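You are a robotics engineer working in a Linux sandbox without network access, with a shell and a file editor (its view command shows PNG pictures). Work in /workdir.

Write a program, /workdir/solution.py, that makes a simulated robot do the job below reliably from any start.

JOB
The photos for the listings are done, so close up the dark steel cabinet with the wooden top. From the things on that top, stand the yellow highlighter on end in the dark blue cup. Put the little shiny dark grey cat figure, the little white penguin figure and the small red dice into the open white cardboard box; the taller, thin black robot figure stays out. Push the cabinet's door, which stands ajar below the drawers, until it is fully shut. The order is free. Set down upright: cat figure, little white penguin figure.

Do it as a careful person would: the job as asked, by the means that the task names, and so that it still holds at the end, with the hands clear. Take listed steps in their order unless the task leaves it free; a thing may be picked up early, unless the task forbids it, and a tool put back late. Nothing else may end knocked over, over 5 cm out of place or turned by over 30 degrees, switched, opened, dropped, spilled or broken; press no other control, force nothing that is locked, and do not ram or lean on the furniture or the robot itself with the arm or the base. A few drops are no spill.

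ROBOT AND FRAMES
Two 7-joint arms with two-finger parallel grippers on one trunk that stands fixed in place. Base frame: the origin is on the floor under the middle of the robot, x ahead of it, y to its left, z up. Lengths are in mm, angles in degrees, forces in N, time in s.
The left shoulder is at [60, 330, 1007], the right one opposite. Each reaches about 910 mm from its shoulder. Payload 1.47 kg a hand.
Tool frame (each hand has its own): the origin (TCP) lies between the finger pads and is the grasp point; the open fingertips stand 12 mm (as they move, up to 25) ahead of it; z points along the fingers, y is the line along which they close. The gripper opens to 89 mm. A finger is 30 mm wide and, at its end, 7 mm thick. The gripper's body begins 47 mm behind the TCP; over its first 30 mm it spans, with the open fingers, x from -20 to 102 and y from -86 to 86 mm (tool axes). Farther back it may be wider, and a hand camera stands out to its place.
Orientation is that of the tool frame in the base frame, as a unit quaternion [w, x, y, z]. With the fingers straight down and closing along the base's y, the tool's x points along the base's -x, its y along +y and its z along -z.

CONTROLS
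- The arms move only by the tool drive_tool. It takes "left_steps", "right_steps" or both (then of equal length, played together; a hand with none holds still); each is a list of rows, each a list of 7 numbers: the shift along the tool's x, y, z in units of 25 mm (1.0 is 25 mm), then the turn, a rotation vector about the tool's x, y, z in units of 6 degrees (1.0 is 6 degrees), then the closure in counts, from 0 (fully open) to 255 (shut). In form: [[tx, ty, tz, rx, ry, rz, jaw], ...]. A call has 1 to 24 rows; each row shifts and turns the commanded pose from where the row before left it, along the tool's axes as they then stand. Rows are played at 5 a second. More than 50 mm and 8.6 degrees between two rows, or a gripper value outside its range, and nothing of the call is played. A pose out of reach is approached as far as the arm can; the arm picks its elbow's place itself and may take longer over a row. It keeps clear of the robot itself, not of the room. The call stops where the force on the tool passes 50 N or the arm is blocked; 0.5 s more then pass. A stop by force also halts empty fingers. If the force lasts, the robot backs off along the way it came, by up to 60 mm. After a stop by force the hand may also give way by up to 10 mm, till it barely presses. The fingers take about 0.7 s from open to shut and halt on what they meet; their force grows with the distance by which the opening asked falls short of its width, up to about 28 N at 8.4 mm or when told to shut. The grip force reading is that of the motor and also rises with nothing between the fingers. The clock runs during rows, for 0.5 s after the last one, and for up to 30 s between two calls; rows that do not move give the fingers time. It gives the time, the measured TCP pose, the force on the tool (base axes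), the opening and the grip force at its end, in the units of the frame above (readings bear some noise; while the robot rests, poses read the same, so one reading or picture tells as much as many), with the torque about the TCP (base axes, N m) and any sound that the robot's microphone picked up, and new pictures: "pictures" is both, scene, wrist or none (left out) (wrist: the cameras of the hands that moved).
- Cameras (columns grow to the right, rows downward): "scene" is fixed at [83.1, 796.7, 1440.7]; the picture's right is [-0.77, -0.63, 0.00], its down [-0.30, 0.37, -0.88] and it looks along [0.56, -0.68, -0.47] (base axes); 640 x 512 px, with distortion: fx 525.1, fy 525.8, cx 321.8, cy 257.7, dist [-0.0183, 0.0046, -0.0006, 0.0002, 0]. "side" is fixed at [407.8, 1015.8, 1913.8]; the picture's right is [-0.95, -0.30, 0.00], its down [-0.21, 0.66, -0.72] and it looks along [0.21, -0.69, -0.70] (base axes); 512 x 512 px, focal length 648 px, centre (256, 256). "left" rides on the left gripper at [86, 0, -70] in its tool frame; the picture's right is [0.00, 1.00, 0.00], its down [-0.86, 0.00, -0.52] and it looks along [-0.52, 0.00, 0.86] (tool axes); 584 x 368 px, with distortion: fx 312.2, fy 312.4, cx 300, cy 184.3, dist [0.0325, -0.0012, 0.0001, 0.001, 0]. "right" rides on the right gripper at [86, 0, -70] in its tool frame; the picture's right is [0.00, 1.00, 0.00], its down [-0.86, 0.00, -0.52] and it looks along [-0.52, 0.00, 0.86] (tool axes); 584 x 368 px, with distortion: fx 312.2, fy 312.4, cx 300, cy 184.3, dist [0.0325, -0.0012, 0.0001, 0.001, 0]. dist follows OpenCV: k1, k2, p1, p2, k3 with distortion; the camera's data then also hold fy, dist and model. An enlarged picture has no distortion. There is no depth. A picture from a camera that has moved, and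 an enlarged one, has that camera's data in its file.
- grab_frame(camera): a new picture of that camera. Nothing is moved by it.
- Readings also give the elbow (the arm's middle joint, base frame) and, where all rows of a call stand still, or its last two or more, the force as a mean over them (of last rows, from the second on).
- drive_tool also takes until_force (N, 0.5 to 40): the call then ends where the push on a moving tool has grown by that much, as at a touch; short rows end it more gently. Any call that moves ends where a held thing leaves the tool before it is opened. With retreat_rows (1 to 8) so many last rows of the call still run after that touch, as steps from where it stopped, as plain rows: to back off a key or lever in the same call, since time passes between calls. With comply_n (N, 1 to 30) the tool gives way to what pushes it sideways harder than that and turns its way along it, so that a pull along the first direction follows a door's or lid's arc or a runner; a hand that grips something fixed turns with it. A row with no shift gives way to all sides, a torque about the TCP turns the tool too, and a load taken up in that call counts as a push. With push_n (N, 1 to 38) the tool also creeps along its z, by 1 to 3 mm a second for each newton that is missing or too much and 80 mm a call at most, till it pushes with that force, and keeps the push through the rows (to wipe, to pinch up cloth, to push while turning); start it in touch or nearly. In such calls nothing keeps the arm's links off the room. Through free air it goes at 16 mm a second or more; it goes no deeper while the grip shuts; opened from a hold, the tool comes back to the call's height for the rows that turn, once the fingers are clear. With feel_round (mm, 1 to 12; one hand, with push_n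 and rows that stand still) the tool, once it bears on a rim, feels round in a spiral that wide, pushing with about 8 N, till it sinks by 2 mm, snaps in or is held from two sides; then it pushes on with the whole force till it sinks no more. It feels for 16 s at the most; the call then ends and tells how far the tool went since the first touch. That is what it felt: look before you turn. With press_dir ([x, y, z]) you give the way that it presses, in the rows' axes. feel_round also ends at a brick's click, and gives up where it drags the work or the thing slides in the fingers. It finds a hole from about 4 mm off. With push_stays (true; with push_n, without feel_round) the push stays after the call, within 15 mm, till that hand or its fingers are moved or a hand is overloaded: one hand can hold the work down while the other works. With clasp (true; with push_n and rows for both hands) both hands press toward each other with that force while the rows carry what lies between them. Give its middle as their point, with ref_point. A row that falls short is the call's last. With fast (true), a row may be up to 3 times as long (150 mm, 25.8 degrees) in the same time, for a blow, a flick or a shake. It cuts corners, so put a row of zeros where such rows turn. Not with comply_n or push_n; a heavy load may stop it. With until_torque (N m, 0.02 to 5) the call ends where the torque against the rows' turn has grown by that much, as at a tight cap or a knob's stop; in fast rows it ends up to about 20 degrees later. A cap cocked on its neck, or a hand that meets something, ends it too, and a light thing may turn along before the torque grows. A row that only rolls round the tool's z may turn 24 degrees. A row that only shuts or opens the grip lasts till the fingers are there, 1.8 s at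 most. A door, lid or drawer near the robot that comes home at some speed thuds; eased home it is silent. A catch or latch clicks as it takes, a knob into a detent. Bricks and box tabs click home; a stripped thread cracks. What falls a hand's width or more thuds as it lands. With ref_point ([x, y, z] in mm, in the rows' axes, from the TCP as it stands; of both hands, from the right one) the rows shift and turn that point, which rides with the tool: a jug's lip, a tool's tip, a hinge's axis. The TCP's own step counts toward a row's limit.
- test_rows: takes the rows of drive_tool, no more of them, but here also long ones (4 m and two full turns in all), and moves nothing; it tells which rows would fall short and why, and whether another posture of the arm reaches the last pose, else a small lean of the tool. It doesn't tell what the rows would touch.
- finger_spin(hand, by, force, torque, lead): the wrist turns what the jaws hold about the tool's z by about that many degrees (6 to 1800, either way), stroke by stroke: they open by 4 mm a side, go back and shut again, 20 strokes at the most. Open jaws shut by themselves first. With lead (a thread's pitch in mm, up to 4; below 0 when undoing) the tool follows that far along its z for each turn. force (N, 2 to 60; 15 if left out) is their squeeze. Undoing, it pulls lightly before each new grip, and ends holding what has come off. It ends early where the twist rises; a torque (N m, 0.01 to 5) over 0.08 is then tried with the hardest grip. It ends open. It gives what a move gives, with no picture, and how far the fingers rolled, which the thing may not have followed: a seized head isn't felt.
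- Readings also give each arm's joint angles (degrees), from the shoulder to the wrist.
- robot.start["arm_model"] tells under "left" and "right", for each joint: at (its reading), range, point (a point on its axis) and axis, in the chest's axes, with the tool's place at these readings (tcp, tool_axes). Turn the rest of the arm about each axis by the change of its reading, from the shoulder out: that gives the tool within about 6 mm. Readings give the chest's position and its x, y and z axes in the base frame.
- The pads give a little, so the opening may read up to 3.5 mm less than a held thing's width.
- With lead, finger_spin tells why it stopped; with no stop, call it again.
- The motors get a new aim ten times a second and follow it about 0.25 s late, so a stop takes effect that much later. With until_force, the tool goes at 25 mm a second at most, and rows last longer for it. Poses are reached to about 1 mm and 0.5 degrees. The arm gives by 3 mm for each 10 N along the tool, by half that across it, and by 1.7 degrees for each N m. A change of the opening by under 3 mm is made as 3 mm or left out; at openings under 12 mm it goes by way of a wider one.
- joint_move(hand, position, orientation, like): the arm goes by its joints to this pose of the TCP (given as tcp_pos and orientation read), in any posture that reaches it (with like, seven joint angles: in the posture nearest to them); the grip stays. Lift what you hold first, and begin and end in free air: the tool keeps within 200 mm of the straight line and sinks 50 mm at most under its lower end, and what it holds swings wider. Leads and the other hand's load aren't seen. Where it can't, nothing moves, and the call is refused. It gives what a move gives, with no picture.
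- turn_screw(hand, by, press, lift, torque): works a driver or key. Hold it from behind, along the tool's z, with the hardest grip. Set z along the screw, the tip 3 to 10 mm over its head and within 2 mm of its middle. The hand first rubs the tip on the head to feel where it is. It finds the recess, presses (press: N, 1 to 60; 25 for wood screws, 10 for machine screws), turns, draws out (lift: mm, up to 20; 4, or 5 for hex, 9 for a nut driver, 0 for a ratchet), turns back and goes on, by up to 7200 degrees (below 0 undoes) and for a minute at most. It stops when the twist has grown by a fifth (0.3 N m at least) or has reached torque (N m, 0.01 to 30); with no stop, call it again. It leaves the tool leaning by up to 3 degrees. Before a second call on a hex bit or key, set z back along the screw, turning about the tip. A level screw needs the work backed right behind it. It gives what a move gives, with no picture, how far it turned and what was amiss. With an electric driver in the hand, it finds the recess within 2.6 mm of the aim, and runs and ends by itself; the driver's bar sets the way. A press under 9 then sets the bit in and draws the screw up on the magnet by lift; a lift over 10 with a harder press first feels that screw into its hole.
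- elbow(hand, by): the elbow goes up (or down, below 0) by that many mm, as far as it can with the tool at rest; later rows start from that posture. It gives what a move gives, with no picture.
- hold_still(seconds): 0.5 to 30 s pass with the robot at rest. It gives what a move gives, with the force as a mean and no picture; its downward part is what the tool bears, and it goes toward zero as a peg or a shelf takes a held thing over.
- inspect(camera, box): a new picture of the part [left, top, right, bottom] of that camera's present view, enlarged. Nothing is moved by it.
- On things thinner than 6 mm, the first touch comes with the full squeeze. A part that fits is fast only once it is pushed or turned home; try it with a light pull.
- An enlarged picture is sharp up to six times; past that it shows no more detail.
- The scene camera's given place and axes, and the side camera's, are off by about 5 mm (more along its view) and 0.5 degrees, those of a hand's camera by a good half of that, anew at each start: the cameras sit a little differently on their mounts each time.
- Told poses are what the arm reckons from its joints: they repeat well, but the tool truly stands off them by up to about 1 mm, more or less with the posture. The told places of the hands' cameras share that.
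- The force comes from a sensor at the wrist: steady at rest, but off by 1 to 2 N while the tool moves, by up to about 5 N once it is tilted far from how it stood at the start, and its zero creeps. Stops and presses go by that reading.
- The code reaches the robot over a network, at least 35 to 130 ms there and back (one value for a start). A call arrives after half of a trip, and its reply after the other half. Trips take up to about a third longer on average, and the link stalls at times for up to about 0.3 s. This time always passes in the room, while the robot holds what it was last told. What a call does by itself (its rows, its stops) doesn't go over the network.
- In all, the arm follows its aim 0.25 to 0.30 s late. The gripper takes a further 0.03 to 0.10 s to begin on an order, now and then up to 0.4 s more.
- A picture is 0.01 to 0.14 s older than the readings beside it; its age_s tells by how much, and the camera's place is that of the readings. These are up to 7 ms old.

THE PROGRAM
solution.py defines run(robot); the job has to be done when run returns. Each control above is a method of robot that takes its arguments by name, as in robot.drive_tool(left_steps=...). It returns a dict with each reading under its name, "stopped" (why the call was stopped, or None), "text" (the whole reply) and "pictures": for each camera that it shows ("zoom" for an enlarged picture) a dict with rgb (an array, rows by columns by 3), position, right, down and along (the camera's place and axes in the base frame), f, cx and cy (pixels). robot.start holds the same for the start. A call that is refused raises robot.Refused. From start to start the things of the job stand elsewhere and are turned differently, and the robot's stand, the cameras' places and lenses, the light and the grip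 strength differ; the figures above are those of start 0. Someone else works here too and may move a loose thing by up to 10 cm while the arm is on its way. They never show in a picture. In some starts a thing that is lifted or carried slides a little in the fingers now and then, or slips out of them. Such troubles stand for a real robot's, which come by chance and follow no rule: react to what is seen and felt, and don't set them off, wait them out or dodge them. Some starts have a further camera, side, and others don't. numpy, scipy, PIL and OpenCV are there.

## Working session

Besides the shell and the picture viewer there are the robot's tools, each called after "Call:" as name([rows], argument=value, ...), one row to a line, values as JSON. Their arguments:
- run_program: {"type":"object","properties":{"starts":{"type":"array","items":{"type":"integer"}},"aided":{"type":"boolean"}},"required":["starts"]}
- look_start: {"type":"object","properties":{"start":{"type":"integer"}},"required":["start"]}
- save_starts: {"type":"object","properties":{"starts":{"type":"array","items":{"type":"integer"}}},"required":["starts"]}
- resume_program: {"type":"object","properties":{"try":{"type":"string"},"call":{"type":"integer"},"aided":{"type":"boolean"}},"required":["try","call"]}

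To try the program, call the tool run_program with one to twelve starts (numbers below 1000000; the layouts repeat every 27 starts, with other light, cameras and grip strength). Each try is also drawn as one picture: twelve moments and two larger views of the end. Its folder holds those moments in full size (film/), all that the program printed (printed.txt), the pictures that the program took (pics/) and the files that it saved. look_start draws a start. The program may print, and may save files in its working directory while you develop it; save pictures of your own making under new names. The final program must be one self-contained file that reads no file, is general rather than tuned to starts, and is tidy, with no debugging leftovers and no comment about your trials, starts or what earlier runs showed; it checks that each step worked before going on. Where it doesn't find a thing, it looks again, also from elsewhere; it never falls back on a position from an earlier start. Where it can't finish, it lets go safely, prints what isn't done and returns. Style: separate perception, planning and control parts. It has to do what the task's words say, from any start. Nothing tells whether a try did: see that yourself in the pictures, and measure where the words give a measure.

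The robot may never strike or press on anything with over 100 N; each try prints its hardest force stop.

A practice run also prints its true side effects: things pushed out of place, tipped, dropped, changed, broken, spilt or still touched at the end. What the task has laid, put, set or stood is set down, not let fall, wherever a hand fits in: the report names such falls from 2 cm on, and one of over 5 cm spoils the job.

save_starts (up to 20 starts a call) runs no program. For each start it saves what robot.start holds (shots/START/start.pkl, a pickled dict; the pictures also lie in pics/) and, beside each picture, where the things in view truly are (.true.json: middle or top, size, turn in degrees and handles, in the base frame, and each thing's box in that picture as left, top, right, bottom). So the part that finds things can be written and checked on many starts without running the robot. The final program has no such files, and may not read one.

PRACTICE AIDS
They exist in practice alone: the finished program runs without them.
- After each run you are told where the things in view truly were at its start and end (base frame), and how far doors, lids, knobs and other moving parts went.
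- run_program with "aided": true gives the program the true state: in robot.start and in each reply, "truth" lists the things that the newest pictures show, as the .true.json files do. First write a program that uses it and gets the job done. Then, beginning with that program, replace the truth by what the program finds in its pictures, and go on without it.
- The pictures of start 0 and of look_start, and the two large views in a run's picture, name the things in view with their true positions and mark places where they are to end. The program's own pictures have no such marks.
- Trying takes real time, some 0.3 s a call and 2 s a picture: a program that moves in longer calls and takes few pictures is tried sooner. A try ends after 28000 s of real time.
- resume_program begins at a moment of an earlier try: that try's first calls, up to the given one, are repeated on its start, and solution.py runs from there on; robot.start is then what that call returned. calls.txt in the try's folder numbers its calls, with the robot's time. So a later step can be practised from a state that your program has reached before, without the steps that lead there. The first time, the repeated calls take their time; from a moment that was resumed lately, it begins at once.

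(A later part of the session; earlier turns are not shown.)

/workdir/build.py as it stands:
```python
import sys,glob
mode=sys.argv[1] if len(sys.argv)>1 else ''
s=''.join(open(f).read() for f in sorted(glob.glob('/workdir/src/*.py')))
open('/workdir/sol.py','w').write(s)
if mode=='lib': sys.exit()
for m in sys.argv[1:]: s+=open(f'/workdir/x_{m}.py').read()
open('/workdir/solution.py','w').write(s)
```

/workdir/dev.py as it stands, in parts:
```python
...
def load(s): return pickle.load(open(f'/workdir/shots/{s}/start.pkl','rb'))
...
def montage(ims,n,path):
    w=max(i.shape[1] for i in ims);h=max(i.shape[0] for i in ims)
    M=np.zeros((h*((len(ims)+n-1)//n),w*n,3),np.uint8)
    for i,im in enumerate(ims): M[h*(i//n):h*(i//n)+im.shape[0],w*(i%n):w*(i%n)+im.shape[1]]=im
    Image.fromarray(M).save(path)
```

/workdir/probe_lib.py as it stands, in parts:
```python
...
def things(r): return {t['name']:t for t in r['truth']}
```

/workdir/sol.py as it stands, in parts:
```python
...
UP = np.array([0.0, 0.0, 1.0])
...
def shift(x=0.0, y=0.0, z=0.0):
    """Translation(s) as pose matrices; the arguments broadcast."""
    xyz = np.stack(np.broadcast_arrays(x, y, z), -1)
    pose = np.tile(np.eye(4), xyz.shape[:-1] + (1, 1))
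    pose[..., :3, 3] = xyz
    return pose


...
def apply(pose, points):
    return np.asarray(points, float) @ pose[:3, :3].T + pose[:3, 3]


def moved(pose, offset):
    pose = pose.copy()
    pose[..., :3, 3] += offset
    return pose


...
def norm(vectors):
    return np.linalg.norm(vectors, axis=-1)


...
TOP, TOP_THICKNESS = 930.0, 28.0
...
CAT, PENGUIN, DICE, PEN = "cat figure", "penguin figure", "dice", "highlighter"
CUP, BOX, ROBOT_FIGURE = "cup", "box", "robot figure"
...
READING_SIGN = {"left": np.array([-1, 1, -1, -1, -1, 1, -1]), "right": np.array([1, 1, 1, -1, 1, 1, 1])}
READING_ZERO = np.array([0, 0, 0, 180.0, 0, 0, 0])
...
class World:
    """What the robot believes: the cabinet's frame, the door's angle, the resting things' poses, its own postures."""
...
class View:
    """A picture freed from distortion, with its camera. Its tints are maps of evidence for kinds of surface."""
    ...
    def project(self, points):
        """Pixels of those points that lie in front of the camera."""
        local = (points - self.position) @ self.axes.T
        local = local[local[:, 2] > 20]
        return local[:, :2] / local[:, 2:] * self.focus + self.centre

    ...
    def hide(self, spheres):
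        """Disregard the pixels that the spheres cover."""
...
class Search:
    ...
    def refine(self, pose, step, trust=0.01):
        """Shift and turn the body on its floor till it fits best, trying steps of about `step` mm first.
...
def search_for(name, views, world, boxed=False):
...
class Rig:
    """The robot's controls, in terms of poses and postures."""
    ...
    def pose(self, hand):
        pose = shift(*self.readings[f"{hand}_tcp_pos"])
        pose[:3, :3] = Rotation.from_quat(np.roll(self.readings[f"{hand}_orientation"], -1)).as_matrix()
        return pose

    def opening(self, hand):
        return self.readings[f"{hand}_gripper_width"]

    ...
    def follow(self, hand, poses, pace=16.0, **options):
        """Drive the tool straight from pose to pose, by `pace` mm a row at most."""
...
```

```bash
cd /workdir; for s in 3 11 19; do echo == $s; cut -c1-190 runs/009_start$s/notes.txt | head -36; done
```

```text
== 3
0 #0 find_furniture [273.5 587. ] 45.0 door 24.0
21 #0 survey  cat[1,-1] pen[3,1] dic[1,0] hig/L[2,-1] rob[245,1027] cup[0,1] box[0,2]
41 #17 pick high l cost 2.7 w16.0 h90 rest False
67    touch False dz-0.2 w16.0
71 #33 set_down  hig[2,15] tilt 90
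91 #51 look_into_cup  cup[1,-1] hig:MISSING
116 #77 look_into_box  box[0,1] missing ['highlighter']
133 #91 look_into_cup  cup[-1,1] hig:MISSING
176 #126 look_into_box  box[0,1] missing ['highlighter']
196 #140 look_into_cup  cup[-1,0] hig:MISSING
196 #69 survey  cat[0,-1] pen[1,0] dic[0,0] hig:MISSING rob[246,1028] cup[-1,0] box[0,1]
222 #164 look_into_box  box[0,0] missing ['highlighter']
240 #178 look_into_cup  cup[-1,1] hig:MISSING
284 #213 look_into_box  box[0,1] missing ['highlighter']
304 #227 look_into_cup  cup[0,0] hig:MISSING
304 #156 survey  cat[1,-1] pen[2,0] dic[1,0] hig:MISSING rob[246,1027] cup[0,0] box[0,1]
332 #251 look_into_box  box[0,1] missing ['highlighter']
352 #265 look_into_cup  cup[0,1] hig:MISSING
395 #300 look_into_box  box[0,1] missing ['highlighter']
415 #314 look_into_cup  cup[0,1] hig:MISSING
415 #243 survey  cat[1,-1] pen[2,0] dic[1,0] hig:MISSING rob[245,1028] cup[0,1] box[0,1]
442 #338 look_into_box  box[-1,1] missing ['highlighter']
462 #352 look_into_cup  cup[-1,1] hig:MISSING
504 #387 look_into_box  box[0,1] missing ['highlighter']
525 #401 look_into_cup  cup[-1,0] hig:MISSING
525 #330 survey  cat[0,-1] pen[1,0] dic[0,1] hig:MISSING rob[246,1028] cup[-1,0] box[0,1]
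551 #425 look_into_box  box[0,0] missing ['highlighter']
568 #439 look_into_cup  cup[0,1] hig:MISSING
610 #474 look_into_box  box[0,1] missing ['highlighter']
630 #488 look_into_cup  cup[0,1] hig:MISSING
630 #417 survey  cat[1,-1] pen[2,0] dic[0,0] hig:MISSING rob[245,1027] cup[0,1] box[0,1]
652 #504 pick dice l cost 0.0 w19.2 h27 rest False
671    touch False dz1.2 w19.2
675 #522 set_down  dic[0,-1] tilt 0
688 #537 look_into_box  box[-1,0] dic[0,-1] missing ['highlighter']
705 #549 pick peng l cost 0.0 w24.3 h32 rest False
== 11
0 #0 find_furniture [560.4 -32.8] -0.0 door 25.0
22 #0 survey  cat[3,5] pen[2,-2] dic[2,-1] hig/L[5,-2] rob[847,298] cup[1,1] box[0,-1]
43 #18 pick high l cost 2.1 w16.1 h90 rest False
58 #34 set_down X the cup is not where it was
68 #45 find_container  cup[-2,1]
88 #54 set_down X the cup is not where it was
96 #69 find_container  cup[-2,1]
113 #78 set_down X the cup is not where it was
122 #91 find_container  cup[-1,1]
140 #100 set_down X the cup is not where it was
150 #115 find_container  cup[-2,1]
167 #124 set_down X the cup is not where it was
184    touch False dz2.8 w16.1
188 #137 set_down  hig/L[2,-4] tilt 14
204 #148 pick high l cost 2.1 w16.1 h90 rest False
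221 #162 set_down X the cup is not where it was
230 #175 find_container  cup[-2,1]
251 #184 set_down X the cup is not where it was
260 #199 find_container  cup[-2,1]
276 #208 set_down X the cup is not where it was
285 #221 find_container  cup[-1,1]
303 #230 set_down X the cup is not where it was
312 #245 find_container  cup[-2,1]
324 #254 set_down X the left hand fell short by 23 mm: stopped in row 9 (left hand): the force on the tool changed by as much as w
340    touch False dz3.0 w16.1
344 #264 set_down  hig/L[2,-4] tilt 14
360 STOP 288 stopped in row 10 (left hand): the held thing left the tool; the comma
360 #274 pick X the highlighter is not in the hand
361 HEARD thud
361 #288 survey X the left arm left its path: it took another posture
385 #299 look_into_box  box[1,0] missing ['highlighter']
402 #310 look_into_cup  cup[1,0] hig:MISSING
443 #342 look_into_box  box[1,0] missing ['highlighter']
460 #353 look_into_cup  cup[1,0] hig:MISSING
460 #289 survey  cat[3,3] pen[1,0] dic[1,-1] hig:MISSING rob[852,301] cup[1,0] box[1,0]
481 #377 look_into_box  box[1,0] missing ['highlighter']
== 19
0 #0 find_furniture [558.7  62.7] 0.0 door 24.0
21 #0 survey  cat[5,1] pen[2,-3] dic[3,-2] hig/L[0,-1] rob[850,397] cup[1,-1] box[0,-2]
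42 #18 pick high l cost 3.0 w16.0 h90 rest False
61    touch False dz0.7 w16.0
66 #34 set_down  hig[13,-11] tilt 100
79 #48 look_into_cup  cup[1,-1] hig[2,-11]
100 #60 pick dice l cost 3.2 w18.8 h32 rest False
120    touch False dz0.7 w18.8
124 #78 set_down  dic[1,0] tilt 0
133 #93 look_into_box  box[1,0] dic[0,-1] missing []
149 STOP 116 stopped in row 6 (left hand): the held thing left the tool; the comman
149 #102 pick X the penguin figure is not in the hand
157 #116 survey  cat[3,-2] pen/L[0,0] dic[0,-1] hig[2,-11] rob[847,396] cup[1,-1] box[1,0]
178 STOP 141 stopped in row 9 (left hand): the held thing left the tool; the comman
178 #124 pick X the penguin figure is not in the hand
190 #141 survey  cat[5,-3] pen[0,3]!TILT93 dic[0,-1] hig[2,-11] rob[847,396] cup[1,-1] box[1,0]
207 #152 pick X the penguin figure is not in the hand
212 #165 survey  cat[4,-2] pen[0,4]!TILT93 dic[0,-1] hig[2,-11] rob[849,396] cup[1,-1] box[1,0]
231 #172 pick X the penguin figure is not in the hand
246 #186 pick cat  l cost 1.4 w13.6 h55 rest False
261    touch False dz1.5 w13.6
264 #200 set_down  cat[6,1] tilt 0
272 #211 look_into_box  box[1,0] dic[-1,0] cat[6,1] missing ['penguin figure']
279 #218 survey  cat[6,1] pen[-1,5]!TILT93 dic[-1,0] hig[2,-11] rob[850,397] cup[1,-1] box[1,0]
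296 #226 pick X the penguin figure is not in the hand
303 #240 survey  cat[6,1] pen[0,4]!TILT93 dic[-1,0] hig[2,-11] rob[847,396] cup[1,-1] box[1,0]
320 #247 pick X the penguin figure is not in the hand
326 #261 survey  cat[6,1] pen[-1,7]!TILT93 dic[-1,0] hig[2,-11] rob[846,395] cup[1,-1] box[1,0]
342 #268 pick X the penguin figure is not in the hand
348 #281 survey  cat[6,1] pen[-1,4]!TILT93 dic[-1,0] hig[2,-11] rob[850,398] cup[1,-1] box[1,0]
351 #288 look_at_door 25.0
403 #291 push_door True
409 #306 look_at_door X the left arm left its path: it took another posture
411 #310 look_at_door None
456 #313 push_door True
461 #326 look_at_door None
```

```bash
cd /workdir && cat > lg.py <<'E'
import pickle,glob,numpy as np,dev
from sol import *
np.set_printoptions(precision=1,suppress=True,linewidth=170)
TN = {'little cat figure': CAT, 'little penguin figure': PENGUIN, 'dice': DICE, 'highlighter': PEN, 'pen cup': CUP, 'brush cup': CUP, 'open white box': BOX, 'open box': BOX}
def log(n,s=''): return pickle.load(open(glob.glob(f'/workdir/runs/{int(n):03d}_start{s}'+('*' if s=='' else ''))[0]+'/log.pkl','rb'))
def tool(r,h):
    T=shift(*r[h+'_tcp_pos']);T[:3,:3]=Rotation.from_quat(np.roll(r[h+'_orientation'],-1)).as_matrix();return T
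def tr(r): return {TN[t['name']]:t for t in r.get('truth') or () if t['name'] in TN}
def cen(t): return np.array(t.get('centre',t.get('top')),float)
def mk(e):
    v=View(e['picture']);v.position=e['position'].copy();v.hide(e['body']);return v
def wd(e):
    w=World(e['cabinet'],{});w.things=dict(e['things']);return w
def post(r,h): return READING_ZERO+READING_SIGN[h]*np.array(r[h+'_joint angles'])
def trace(L,a,b,name,h='left'):
    for i in range(a,b):
        e=L['log'][i];r=e['reply'];T=tool(r,h);t=tr(r).get(name)
        print(i+1,e['control'][:5],len(e['args'].get(h+'_steps',[])),f"t{r['clock']:.1f} z{T[2,3]-TOP:.0f} w{r[h+'_gripper_width']} g{r[h+'_grip_force']}",np.array(r[h+'_wrist_force']),
              t and f"{apply(np.linalg.inv(T),cen(t))} z{cen(t)[2]-TOP:.0f} tilt{t.get('tilt')} yaw{t['yaw']:.0f}",(r.get('stopped') or '')[:50])
def crop(v,c,rad,size=250,img=None):
    u=v.project(np.array([c],float))[0];w=v.focus[0]*rad/norm(c-v.position)
    M=np.array([[size/2/w,0,size/2-u[0]*size/2/w],[0,size/2/w,size/2-u[1]*size/2/w]])
    return cv2.warpAffine(np.clip(v.rgb if img is None else img,0,255).astype(np.uint8),M,(size,size),flags=cv2.INTER_CUBIC)
def grey(ev): return np.dstack([(ev+1)*127]*3)
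E
cat > t17.py <<'E'
from lg import *
L=log(9,19);trace(L,111,117,PENGUIN);trace(L,136,142,PENGUIN)
for i in (309,): 
    e=L['log'][i];print(e['args'],post(L['log'][i-1]['reply'],'left'),post(e['reply'],'left'),READING_ZERO+READING_SIGN['left']*e['args']['like'],e['reply']['text'][:200])
L=log(9,11);trace(L,283,290,PEN);trace(L,260,264,PEN)
for i in (288,): 
    e=L['log'][i];print(e['args'],post(L['log'][i-1]['reply'],'left'),post(e['reply'],'left'),READING_ZERO+READING_SIGN['left']*e['args']['like'],e['reply']['text'][:200])
ims=[]
for e in [e for e in L['views'] if e['tag']=='set_down'][:3]:
    v=mk(e);w=wd(e);S=search_for(CUP,[v],w);f=S.refine(w.things[CUP],4,.1);print(e['call'],f[1:],f.pose[:2,3]-cen(e['truth'][CUP])[:2])
    im=v.rgb.copy()*(0.5+0.5*v.clear[...,None]);
    for p in v.project(apply(w.things[CUP],S.points)): cv2.circle(im,tuple(p.astype(int).tolist()),1,(255,0,0),-1)
    ims+=[im.astype(np.uint8)]
L=log(9,3)
for e in [e for e in L['views'] if e['tag']=='look_into_cup'][:3]:
    v=mk(e);ims+=[v.rgb.astype(np.uint8)]
dev.montage([cv2.resize(i,None,fx=.85,fy=.85) for i in ims],3,'v/a.png')
E
python3 t17.py
```

```text
112 drive 3 t144.7 z59 w46.0 g0.1 [ 0.1 -0.2 -0.2] [-22.4  -1.7  32. ] z20 tilt0 yaw67 
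113 grab_ 0 t144.7 z59 w46.0 g0.1 [ 0.1 -0.2 -0.2] [-22.4  -1.7  32. ] z20 tilt0 yaw67 
114 drive 3 t146.1 z50 w46.0 g0.0 [ 0.2 -0.1  0.1] [-17.4  -1.8  24.4] z20 tilt0 yaw67 
115 drive 1 t147.3 z52 w16.4 g23.6 [0.4 0.  1.6] [-18.9   0.6  25.5] z20 tilt4 yaw66 
116 drive 10 t148.8 z90 w0.0 g18.8 [ 0.1  0.  -0.3] [-72.1 -22.8  46.1] z8 tilt94 yaw26 stopped in row 6 (left hand): the held thing left 
117 joint 0 t150.1 z177 w0.0 g18.8 [ 0.  -0.2 -0.5] [-122.5  132.   126.5] z8 tilt94 yaw26 
137 drive 3 t173.9 z40 w46.0 g0.1 [ 0.1 -0.1 -0.1] [ 5.1 -0.7 36. ] z8 tilt94 yaw26 
138 grab_ 0 t173.9 z40 w46.0 g0.1 [ 0.1 -0.1 -0.1] [ 5.1 -0.7 36. ] z8 tilt94 yaw26 
139 drive 3 t175.2 z31 w46.0 g0.2 [-0.1  0.   0. ] [ 1.1 -1.  28.3] z8 tilt94 yaw26 
140 drive 1 t176.4 z31 w16.0 g22.3 [-0.1 -0.2  0. ] [-0.1  1.8 29.1] z8 tilt92 yaw35 
141 drive 10 t178.5 z96 w0.0 g18.7 [-0.2 -0.1 -0.1] [66.3 -0.  59.3] z8 tilt93 yaw-148 stopped in row 9 (left hand): the held thing left 
142 joint 0 t180.7 z165 w0.0 g19.1 [ 0.1 -0.2 -0.3] [ 57.8 -99.1 118.1] z8 tilt93 yaw-148 
{'hand': 'left', 'position': [379.842582501411, -159.22410790052123, 1060.7547851068584], 'orientation': [0.05364447258561996, 0.6884287207686483, -0.653417188658048, 0.31021628672277346], 'like': [53.46309866742997, -3.094471006892013, 3.68, 120.4852269964885, -4.8399999999999785, 26.049242582149912, -26.160000000000025]} [-40.9  -0.7 -16.7  61.7   9.2  30.5  52.6] [-40.1  -3.4 -16.8  59.4   2.4  25.8  28. ] [-53.5  -3.1  -3.7  59.5   4.8  26.   26.2] clock: 408.6
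left_tcp_pos: [379.6, -159.0, 1061.4]
left_orientation: [0.056, 0.688, -0.653, 0.311]
left_wrist_force: [0.1, -0.3, -0.2]
left_torque: [-0.04, 0.0, 0.03]
left_gripper_width: 0.0
left_grip
284 drive 3 t354.5 z36 w42.0 g0.0 [-0.3  0.4  0.2] [-6.8 -2.2 47. ] z7 tilt14 yaw-30 
285 grab_ 0 t354.5 z36 w42.0 g0.0 [-0.3  0.4  0.2] [-6.8 -2.2 47. ] z7 tilt14 yaw-30 
286 drive 3 t355.9 z28 w42.0 g0.2 [-0.4  0.3  0.4] [-0.7 -3.2 40.3] z7 tilt14 yaw-30 
287 drive 1 t357.1 z28 w16.1 g28.1 [-0.5  0.2  0.5] [-0.4 -2.8 40.6] z7 tilt14 yaw-30 
288 drive 10 t359.8 z102 w0.0 g22.2 [-0.3  0.5  0.4] [-431.   128.   170.5] z-357 tilt110 yaw-153 stopped in row 10 (left hand): the held thing left
289 joint 0 t361.3 z147 w0.0 g21.6 [-0.3  0.1  0.2] [-972.8  178.7  498.7] z-923 tilt166 yaw-46 
290 joint 0 t362.4 z183 w0.0 g22.1 [-0.3  0.6  0.3] [-1019.8   226.6   485.5] z-923 tilt166 yaw-46 
261 drive 1 t320.3 z224 w16.1 g28.0 [0.1 0.1 0.1] [-7.9 -3.5 42.6] z186 tilt94 yaw-15 
262 grab_ 0 t320.3 z224 w16.1 g28.0 [0.1 0.1 0.1] [-7.9 -3.5 42.6] z186 tilt94 yaw-15 
263 drive 10 t322.8 z198 w16.1 g27.8 [0.  0.3 1.2] [-8.3 -3.3 41.8] z160 tilt92 yaw-19 stopped in row 9 (left hand): the force on the too
264 drive 4 t324.2 z224 w16.1 g28.0 [-0.1  0.2  0. ] [-7.5 -2.9 42. ] z186 tilt94 yaw-17 
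{'hand': 'left', 'position': [598.4690622338877, 40.053782899727935, 1076.037972049502], 'orientation': [0.15062496703190573, 0.847919124004046, -0.1632549147374451, 0.4813451062064701], 'like': [59.62582548464917, -0.22204809917076118, -30.69986645505962, 131.71318397520957, 2.9715908962296407, -12.115520266873501, 3.7940064541827985]} [-74.6   8.9  40.7  49.   -2.7 -17.3  -4.4] [-71.8  -0.4  42.6  48.2  -4.5 -12.3  -2.2] [-59.6  -0.2  30.7  48.3  -3.  -12.1  -3.8] clock: 361.3
left_tcp_pos: [598.2, 40.7, 1076.6]
left_orientation: [0.151, 0.847, -0.164, 0.482]
left_wrist_force: [-0.3, 0.1, 0.2]
left_torque: [0.02, 0.01, 0.02]
left_gripper_width: 0.0
left_grip_fo
40 (25524.47265625, 0.9107049837612166, np.float64(-1.0589410066604614), np.float64(0.8712759604538518), np.float64(0.8194545816468715)) [0.  0.7]
42 (19759.30126953125, 0.6339327512945735, np.float64(-1.0560017585754395), np.float64(0.619347605573648), np.float64(0.48171480433505953)) [-0.2  0.7]
44 (8524.31787109375, 0.2560509550963867, np.float64(-1.2607412338256836), np.float64(0.49466685136445493), np.float64(0.19531791106801497)) [-0.1  0.1]
```

View /workdir/v/a.png

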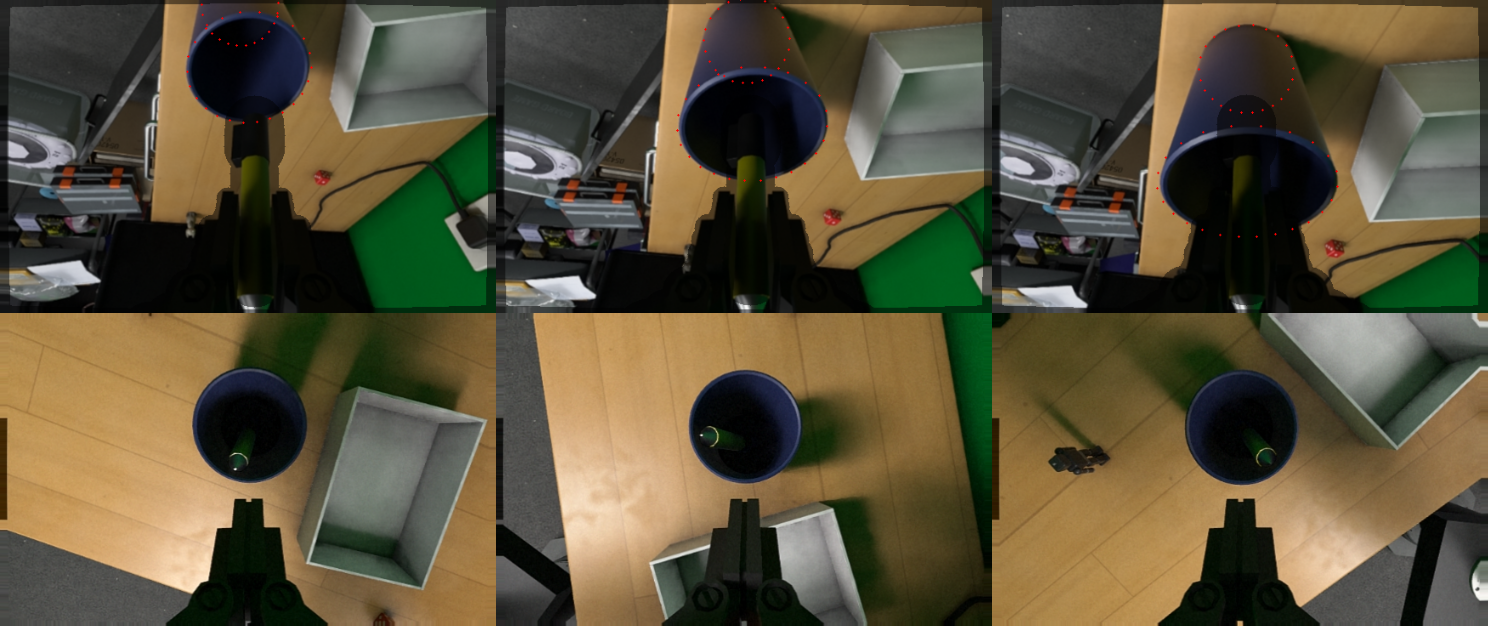

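```bash
cd /workdir && cat > x_probe.py <<'E'


def run(robot):
    np.set_printoptions(precision=1, suppress=True, linewidth=170)
    class R:
        Refused = robot.Refused
        start = {**robot.start, 'pictures': {}}
        def __getattr__(self, k): return getattr(robot, k)
    rig = Rig(R()); h = 'left'; rig.closure[h] = 255
    for i in range(22):
        rig.follow(h, [moved(rig.pose(h), 3 * UP)], pace=3)
        r = rig.readings; t = [t for t in r['truth'] if t['name'] == NAME]
        if not t: print('unseen'); continue
        t = t[0]; c = np.array(t['centre'])
        print(f"t{r['clock']:.1f} w{rig.opening(h)} g{r[h+'_grip_force']}", apply(np.linalg.inv(rig.pose(h)), c), c[2] - TOP, t['tilt'], t['yaw'])
        if rig.opening(h) < 2: break
NAME = 'little penguin figure'
E
python3 build.py probe; sed -n 112,118p runs/009_start19/calls.txt | cut -c1-150
cat > t17.py <<'E'
from lg import *
L=log(9,11);trace(L,30,34,PEN);trace(L,158,162,PEN)
E
python3 t17.py
```

```text
112 144.7 s drive_tool
113 144.8 s grab_frame
114 146.1 s drive_tool
115 147.3 s drive_tool
116 148.8 s drive_tool
117 150.1 s joint_move
118 152.1 s joint_move
31 grab_ 0 t38.1 z37 w41.6 g0.0 [-0.1  0.   0.3] [-7.5 -2.6 46.6] z7 tilt14 yaw11 
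32 drive 3 t39.5 z27 w41.6 g0.0 [ 0.2  0.3 -0.1] [ 0.2 -3.3 40.5] z7 tilt14 yaw11 
33 drive 1 t40.7 z27 w16.1 g28.3 [-0.1  0.2  0.5] [ 1.9 -2.2 40.8] z8 tilt15 yaw12 
34 drive 10 t43.3 z102 w16.1 g28.2 [0.  0.3 0.1] [ 1.2 -2.1 40.8] z83 tilt15 yaw12 
159 grab_ 0 t198.4 z37 w42.0 g0.0 [-0.2  0.2  0.3] [-6.8 -2.6 48. ] z7 tilt14 yaw-30 
160 drive 3 t199.8 z27 w42.0 g0.0 [-0.2  0.3  0.2] [ 0.3 -2.6 40.4] z7 tilt14 yaw-30 
161 drive 1 t200.9 z27 w16.1 g27.5 [-0.1  0.4  0.1] [ 0.2 -2.6 40.5] z7 tilt14 yaw-30 
162 drive 10 t203.6 z102 w16.1 g28.2 [-0.2  0.3  0. ] [ 0.6 -2.5 40.8] z82 tilt15 yaw-30 
```

Call:
resume_program(try="009_start19", call=115, aided=true)

```text
start 19: the program ran to its end; ended at 155 s after 6 calls; force stops 0; side effects: mini penguin tipped; picture: runs/010_start19/film.png
truly, at the start (base frame, mm): highlighter middle [656.0, -45.0, 937.0], turned -57.0 degrees; pen cup top [746.0, 78.0, 934.0], turned 143.0 degrees; little cat figure middle [637.0, -190.0, 955.0], turned 102.0 degrees; open white box top [928.0, 239.0, 933.0], turned 159.0 degrees; little penguin figure middle [718.0, -100.0, 950.0], turned 67.0 degrees; dice middle [647.0, 260.0, 939.0], turned -170.0 degrees; second cabinet door middle [434.0, -221.0, 382.0], turned to 25.0 degrees (shut 0.0, open 110.0); turntable button middle [560.0, -465.0, 988.0], slid to -0.0 (shut 0.0, open 2.0)
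truly, at the end (base frame, mm): highlighter middle [745.0, 88.0, 981.0], turned -46.0 degrees; pen cup top [746.0, 78.0, 934.0], turned 143.0 degrees; little cat figure middle [637.0, -190.0, 955.0], turned 102.0 degrees; open white box top [928.0, 239.0, 933.0], turned 159.0 degrees; little penguin figure middle [700.0, -72.0, 938.0], turned 48.0 degrees; dice middle [913.0, 266.0, 942.0], turned -80.0 degrees; second cabinet door middle [434.0, -221.0, 382.0], turned to 25.0 degrees (shut 0.0, open 110.0); brush cup middle [746.0, 78.0, 985.0], turned 143.0 degrees; light tent cord middle [931.0, -50.0, 946.0]; second cabinet shallow drawer middle [712.0, -244.0, 812.0], slid to 0.0 (shut 0.0, open 320.0); second cabinet tool drawer middle [711.0, -244.0, 729.0], slid to 0.0 (shut 0.0, open 320.0); light tent plug middle [1018.0, 50.0, 1060.0], turned -90.0 degrees; second cabinet lowest drawer middle [711.0, -244.0, 644.0], slid to 0.0 (shut 0.0, open 320.0); open box middle [928.0, 239.0, 960.0], turned 159.0 degrees
truly, parts that move: second cabinet door turns from 0 (shut) to 110 (open) degrees: 25 at the start, 25 to 25 on the way, 25 at the end; turntable button slides from 0 (shut) to 2 (open) mm: -0 at the start, -0 to -0 on the way, -0 at the end; turntable plate turns from 0 (shut) to 360 (open) degrees: -0 at the start, -0 to -0 on the way, -0 at the end; third cabinet shallow drawer slides from 0 (shut) to 320 (open) mm: 0 at the start, 0 to 0 on the way, 0 at the end; second cabinet shallow drawer slides from 0 (shut) to 320 (open) mm: 0 at the start, 0 to 0 on the way, 0 at the end; second cabinet tool drawer slides from 0 (shut) to 320 (open) mm: 0 at the start, 0 to 0 on the way, 0 at the end; second cabinet lowest drawer slides from 0 (shut) to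 320 (open) mm: 0 at the start, 0 to 0 on the way, 0 at the end; third cabinet tool drawer slides from 0 (shut) to 320 (open) mm: 0 at the start, 0 to 0 on the way, 0 at the end
t148.5 w16.4 g22.7 [-18.7   0.6  25.5] 22.0 4 66.0
t149.7 w16.4 g23.0 [-18.8   0.6  25.5] 25.0 4 66.0
t150.9 w16.4 g22.9 [-18.9   0.8  25.5] 28.0 4 66.0
t152.1 w16.4 g22.9 [-19.5   1.1  25.6] 30.0 4 66.0
t153.3 w16.4 g22.6 [-19.4   1.2  25.4] 34.0 4 66.0
t154.7 w0.0 g18.6 [-57.6 -23.   30.2] 8.0 94 48.0
```

Call:
resume_program(try="009_start19", call=140, aided=true)

```text
start 19: the program ran to its end; ended at 178 s after 1 calls; force stops 0; side effects: mini penguin tipped; mini penguin was dropped, not set down; little penguin figure was let fall 8 cm into its place; picture: runs/011_start19/film.png
truly, at the start (base frame, mm): highlighter middle [656.0, -45.0, 937.0], turned -57.0 degrees; pen cup top [746.0, 78.0, 934.0], turned 143.0 degrees; little cat figure middle [637.0, -190.0, 955.0], turned 102.0 degrees; open white box top [928.0, 239.0, 933.0], turned 159.0 degrees; little penguin figure middle [718.0, -100.0, 950.0], turned 67.0 degrees; dice middle [647.0, 260.0, 939.0], turned -170.0 degrees; second cabinet door middle [434.0, -221.0, 382.0], turned to 25.0 degrees (shut 0.0, open 110.0); turntable button middle [560.0, -465.0, 988.0], slid to -0.0 (shut 0.0, open 2.0)
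truly, at the end (base frame, mm): pen cup top [746.0, 78.0, 934.0], turned 143.0 degrees; little cat figure middle [637.0, -190.0, 955.0], turned 102.0 degrees; open white box top [928.0, 239.0, 933.0], turned 159.0 degrees; little penguin figure middle [579.0, 63.0, 938.0], turned 172.0 degrees; dice middle [913.0, 266.0, 942.0], turned -80.0 degrees; second cabinet door middle [434.0, -221.0, 382.0], turned to 25.0 degrees (shut 0.0, open 110.0); brush cup middle [746.0, 78.0, 985.0], turned 143.0 degrees; second cabinet shallow drawer middle [712.0, -244.0, 812.0], slid to 0.0 (shut 0.0, open 320.0); light tent cord middle [931.0, -50.0, 946.0]; second cabinet tool drawer middle [711.0, -244.0, 729.0], slid to 0.0 (shut 0.0, open 320.0); light tent plug middle [1018.0, 50.0, 1060.0], turned -90.0 degrees; second cabinet lowest drawer middle [711.0, -244.0, 644.0], slid to 0.0 (shut 0.0, open 320.0); open box middle [928.0, 239.0, 960.0], turned 159.0 degrees
truly, parts that move: second cabinet door turns from 0 (shut) to 110 (open) degrees: 25 at the start, 25 to 25 on the way, 25 at the end; turntable button slides from 0 (shut) to 2 (open) mm: -0 at the start, -0 to -0 on the way, -0 at the end; second cabinet shallow drawer slides from 0 (shut) to 320 (open) mm: 0 at the start, 0 to 0 on the way, 0 at the end; second cabinet tool drawer slides from 0 (shut) to 320 (open) mm: 0 at the start, 0 to 0 on the way, 0 at the end; second cabinet lowest drawer slides from 0 (shut) to 320 (open) mm: 0 at the start, 0 to 0 on the way, 0 at the end; third cabinet shallow drawer slides from 0 (shut) to 320 (open) mm: 0 at the start, 0 to 0 on the way, 0 at the end
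t178.0 w0.0 g18.5 [135.7 -40.1 -74.2] 8.0 93 172.0
```

```bash
cd /workdir && cat > t17.py <<'E'
from lg import *
L=log(9,19);ims=[]
V=[e for e in L['views'] if 116<e['call']<172 and e['tag'] in('survey','pick')]
for e in V:
    v=mk(e);c=cen(e['truth'][PENGUIN]);im=crop(v,c,45,215);cv2.putText(im,f"{e['tag']} {e['call']}",(2,12),0,.45,(255,255,255));ims.append(im)
dev.montage(ims[:14],7,'v/a.png')
E
python3 t17.py
```

```text
(no output)
```

View /workdir/v/a.png

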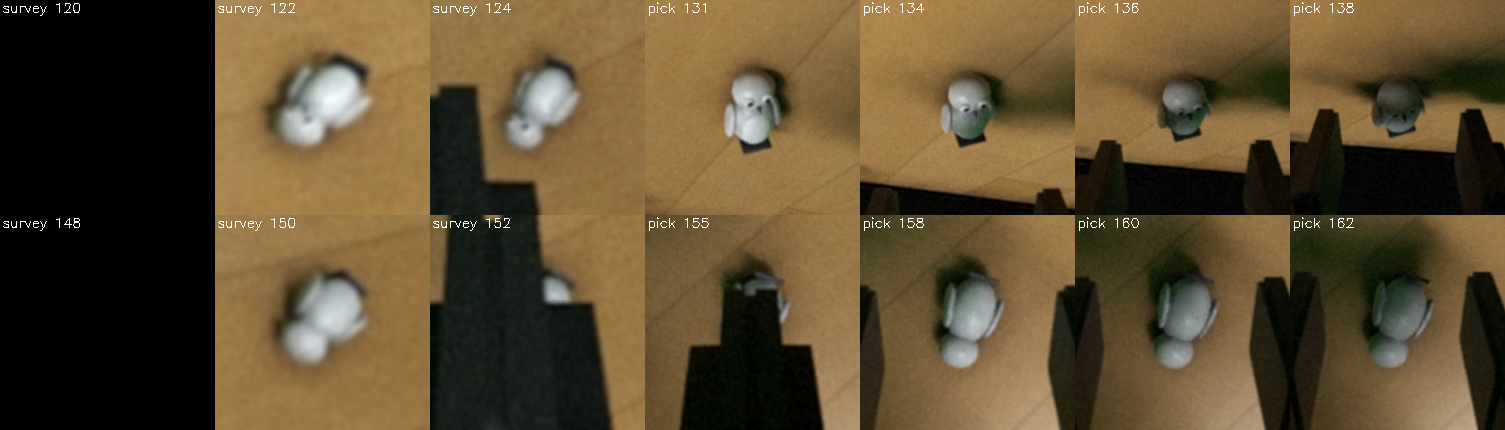

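```bash
cd /workdir && ls runs runs/008_start16; cat > t17.py <<'E'
from lg import *
L=log(9,19)
e=[e for e in L['views'] if e['call']==138][0];p=e['things'][PENGUIN];T=tool(L['log'][139]['reply'],'left')
print('believed foot, head in tool',apply(np.linalg.inv(T)@p,[(0,0,0),(0,0,14),(0,0,31)]));v=mk(e);print(v.project(apply(p,[(0,0,0),(0,0,31)])))
print(e['truth'][PENGUIN])
print(L['log'][139]['reply']['truth'][0])
E
python3 t17.py; grep -h "side effects" -r runs/*/*.txt | head; grep -n "lifted\|closed\|SETB" runs/008_start{2,6,16}/notes.txt | grep -v dice | cut -c10-150
```

```text
runs:
003_start0
004_start0
005_start0
006_start0
007_start0
008_start1
008_start13
008_start16
008_start2
008_start6
008_start8
009_start11
009_start19
009_start3
010_start19
011_start19

runs/008_start16:
calls.txt
film
film.png
log.pkl
notes.txt
pics
printed.txt
solution.py
believed foot, head in tool [[-14.4  -0.5  39.7]
 [ -3.4  -0.4  31. ]
 [  9.9  -0.2  20.5]]
[[303.  228.2]
 [304.6 210.3]]
{'name': 'little penguin figure', 'centre': [691.0, -70.0, 938.0], 'size': [25.0, 17.0, 39.0], 'yaw': 26.0, 'tilt': 94, 'foot_top_z': [925.0, 951.0]}
{'name': 'highlighter', 'centre': [745.0, 88.0, 981.0], 'size': [99.0, 22.0, 16.0], 'yaw': -46.0, 'tilt': 100, 'foot_top_z': [930.0, 1032.0]}
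start2/notes.txt:8:39 closed highli w16.0 f1.0 in tool [ 7.8 -2.2 41.9] z7 tilt14 yaw168
start2/notes.txt:9:41 lifted highli w16.0 f0.6 in tool [ 7.8 -2.2 41.8] z82 tilt14 yaw168
start2/notes.txt:28:104 closed pengui w24.3 f0.1 in tool [ 0.2 -0.5 12. ] z20 tilt0 yaw-79
start2/notes.txt:29:107 lifted pengui w24.3 f0.0 in tool [-0.1  0.1 12.1] z94 tilt0 yaw-79
start2/notes.txt:39:139 closed cat fi w18.2 f0.5 in tool [-2.7  0.6  7.5] z25 tilt1 yaw74
start2/notes.txt:40:141 lifted cat fi w0.0 f0.2 in tool [-73.  -65.9  81. ] z10 tilt90 yaw54
start2/notes.txt:41:SETBACK the cat figure is not in the hand
start6/notes.txt:8:36 closed highli w22.4 f-0.3 in tool [-29.3  -0.1 -10.3] z7 tilt14 yaw-86
start6/notes.txt:9:38 lifted highli w0.0 f0.1 in tool [-67.   -8.8  18.6] z7 tilt14 yaw-79
start6/notes.txt:10:SETBACK the highlighter is not in the hand
start6/notes.txt:15:59 closed highli w16.0 f0.1 in tool [-14.6  -3.1  15.6] z8 tilt10 yaw-78
start6/notes.txt:16:62 lifted highli w16.0 f-0.4 in tool [-14.4  -2.6  15.6] z83 tilt10 yaw-79
start6/notes.txt:24:SETBACK the highlighter has moved
start6/notes.txt:29:139 closed highli w22.4 f-0.1 in tool [-20.4   0.8  46.2] z7 tilt14 yaw-88
start6/notes.txt:30:141 lifted highli w0.0 f-0.2 in tool [21.1 -3.7 91.4] z7 tilt14 yaw-75
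start6/notes.txt:31:SETBACK the highlighter is not in the hand
start6/notes.txt:36:185 closed highli w22.0 f0.1 in tool [-21.    0.8  45.3] z8 tilt9 yaw-75
start6/notes.txt:37:187 lifted highli w22.0 f-0.3 in tool [-20.3   0.8  45. ] z82 tilt9 yaw-75
start6/notes.txt:56:275 closed pengui w22.8 f0.9 in tool [-12.9  -0.3  21.7] z20 tilt0 yaw-132
start6/notes.txt:57:278 lifted pengui w22.4 f0.6 in tool [-13.6  -0.3  21.7] z94 tilt3 yaw-132
start6/notes.txt:64:SETBACK no free way for the right arm
start6/notes.txt:66:SETBACK no free way for the right arm
start6/notes.txt:68:SETBACK no free way for the right arm
start16/notes.txt:8:40 closed highli w16.1 f-0.6 in tool [ 8.6 -1.5 42.1] z8 tilt16 yaw-145
start16/notes.txt:9:42 lifted highli w16.1 f-1.6 in tool [ 8.2 -1.9 42.8] z82 tilt16 yaw-146
start16/notes.txt:28:101 closed pengui w17.3 f0.0 in tool [-1.4 -0.1 12.6] z20 tilt0 yaw28
start16/notes.txt:29:103 lifted pengui w17.3 f-0.4 in tool [-0.5 -0.6 12.5] z94 tilt0 yaw28
start16/notes.txt:39:132 closed cat fi w18.5 f0.0 in tool [0.9 1.2 7.7] z25 tilt2 yaw-2
start16/notes.txt:40:134 lifted cat fi w0.0 f-0.4 in tool [46.1 -9.1 92.4] z10 tilt91 yaw-149
start16/notes.txt:41:SETBACK the cat figure is not in the hand
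start16/notes.txt:46:155 closed cat fi w0.0 f-1.2 in tool [-0.1 -0.5 37.7] z9 tilt92 yaw-160
start16/notes.txt:47:158 lifted cat fi w0.0 f-1.6 in tool [-53.1  -1.   91.8] z9 tilt92 yaw-160
start16/notes.txt:48:SETBACK the cat figure is not in the hand
start16/notes.txt:53:182 closed cat fi w0.0 f-1.1 in tool [ 11.7 -13.4  57.2] z9 tilt91 yaw145
start16/notes.txt:54:184 lifted cat fi w0.0 f-1.9 in tool [-44.6 -13.6 108.4] z9 tilt92 yaw146
start16/notes.txt:55:SETBACK the cat figure is not in the hand
start16/notes.txt:60:208 closed cat fi w14.4 f-0.2 in tool [ -2.2 -10.6  32.9] z9 tilt90 yaw126
start16/notes.txt:61:210 lifted cat fi w13.9 f-1.4 in tool [ -2.1 -10.1  32.7] z84 tilt90 yaw125
start16/notes.txt:62:SETBACK the left arm left its path: stopped (left hand): the held thing left the tool; the commanded pose is now the mea
start16/notes.txt:67:232 closed cat fi w0.0 f0.4 in tool [ 2.5  2.7 40.9] z9 tilt92 yaw113
start16/notes.txt:68:235 lifted cat fi w0.0 f0.1 in tool [-52.9   2.7  95.3] z9 tilt92 yaw113
start16/notes.txt:69:SETBACK the cat figure is not in the hand
start16/notes.txt:74:256 closed cat fi w0.0 f0.7 in tool [-0.8 -8.4 36.2] z9 tilt91 yaw106
start16/notes.txt:75:259 lifted cat fi w0.0 f0.2 in tool [-54.9  -7.4  89.8] z9 tilt91 yaw106
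start16/notes.txt:76:SETBACK the cat figure is not in the hand
start16/notes.txt:81:280 closed cat fi w0.0 f0.9 in tool [ 8.1 23.8 48.2] z10 tilt91 yaw127
start16/notes.txt:82:282 lifted cat fi w0.0 f0.8 in tool [-47.6  22.8 101.4] z10 tilt92 yaw127
start16/notes.txt:83:SETBACK the cat figure is not in the hand
```

```bash
cd /workdir && cat > t17.py <<'E'
from lg import *
def ortho(p,c,zaxis,xaxis,pos=None,S=7,W=60,H=70):
    v=View(p)
    if pos is not None: v.position=pos
    a,b=np.meshgrid((np.arange(W*S)-W*S/2)/S,(H*S/2-np.arange(H*S))/S)
    P=c+a[...,None]*xaxis+b[...,None]*zaxis
    px=v.project(P.reshape(-1,3)).reshape(H*S,W*S,2).astype(np.float32)
    im=cv2.remap(v.rgb,px,None,cv2.INTER_CUBIC);im=(255*(np.clip(im,0,255)/np.percentile(im,99.5)).clip(0,1)**0.6).astype(np.uint8)
    for k in range(-30,31,5):
        cv2.line(im,(0,int(H*S/2-k*S)),(12 if k%10==0 else 6,int(H*S/2-k*S)),(255,0,0));cv2.line(im,(int(W*S/2+k*S),0),(int(W*S/2+k*S),12 if k%10==0 else 6),(255,0,0))
    return im
ims=[]
L=log(8,16);last=None
for e in L['log']:
    r=e['reply'];t=tr(r).get(CAT)
    for c,p in r.get('pictures',{}).items():
        if c=='zoom' and e['tag']=='take cat figure' and t:
            d=cen(t)-p['position'];d/=norm(d);y=np.radians(t['yaw'])
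            z=UP if t['tilt']<30 else np.array([np.cos(y),np.sin(y),0]);z=z-d*(z@d);k=norm(z);z/=k
            im=ortho(p,cen(t),z,np.cross(d,z),S=5);cv2.putText(im,f"{k:.2f} {t['size']} {t['tilt']}",(15,340),0,.5,(255,255,255));ims.append(im)
print(len(ims))
dev.montage(ims[:10],5,'v/a.png')
E
python3 t17.py
```

```text
7
```

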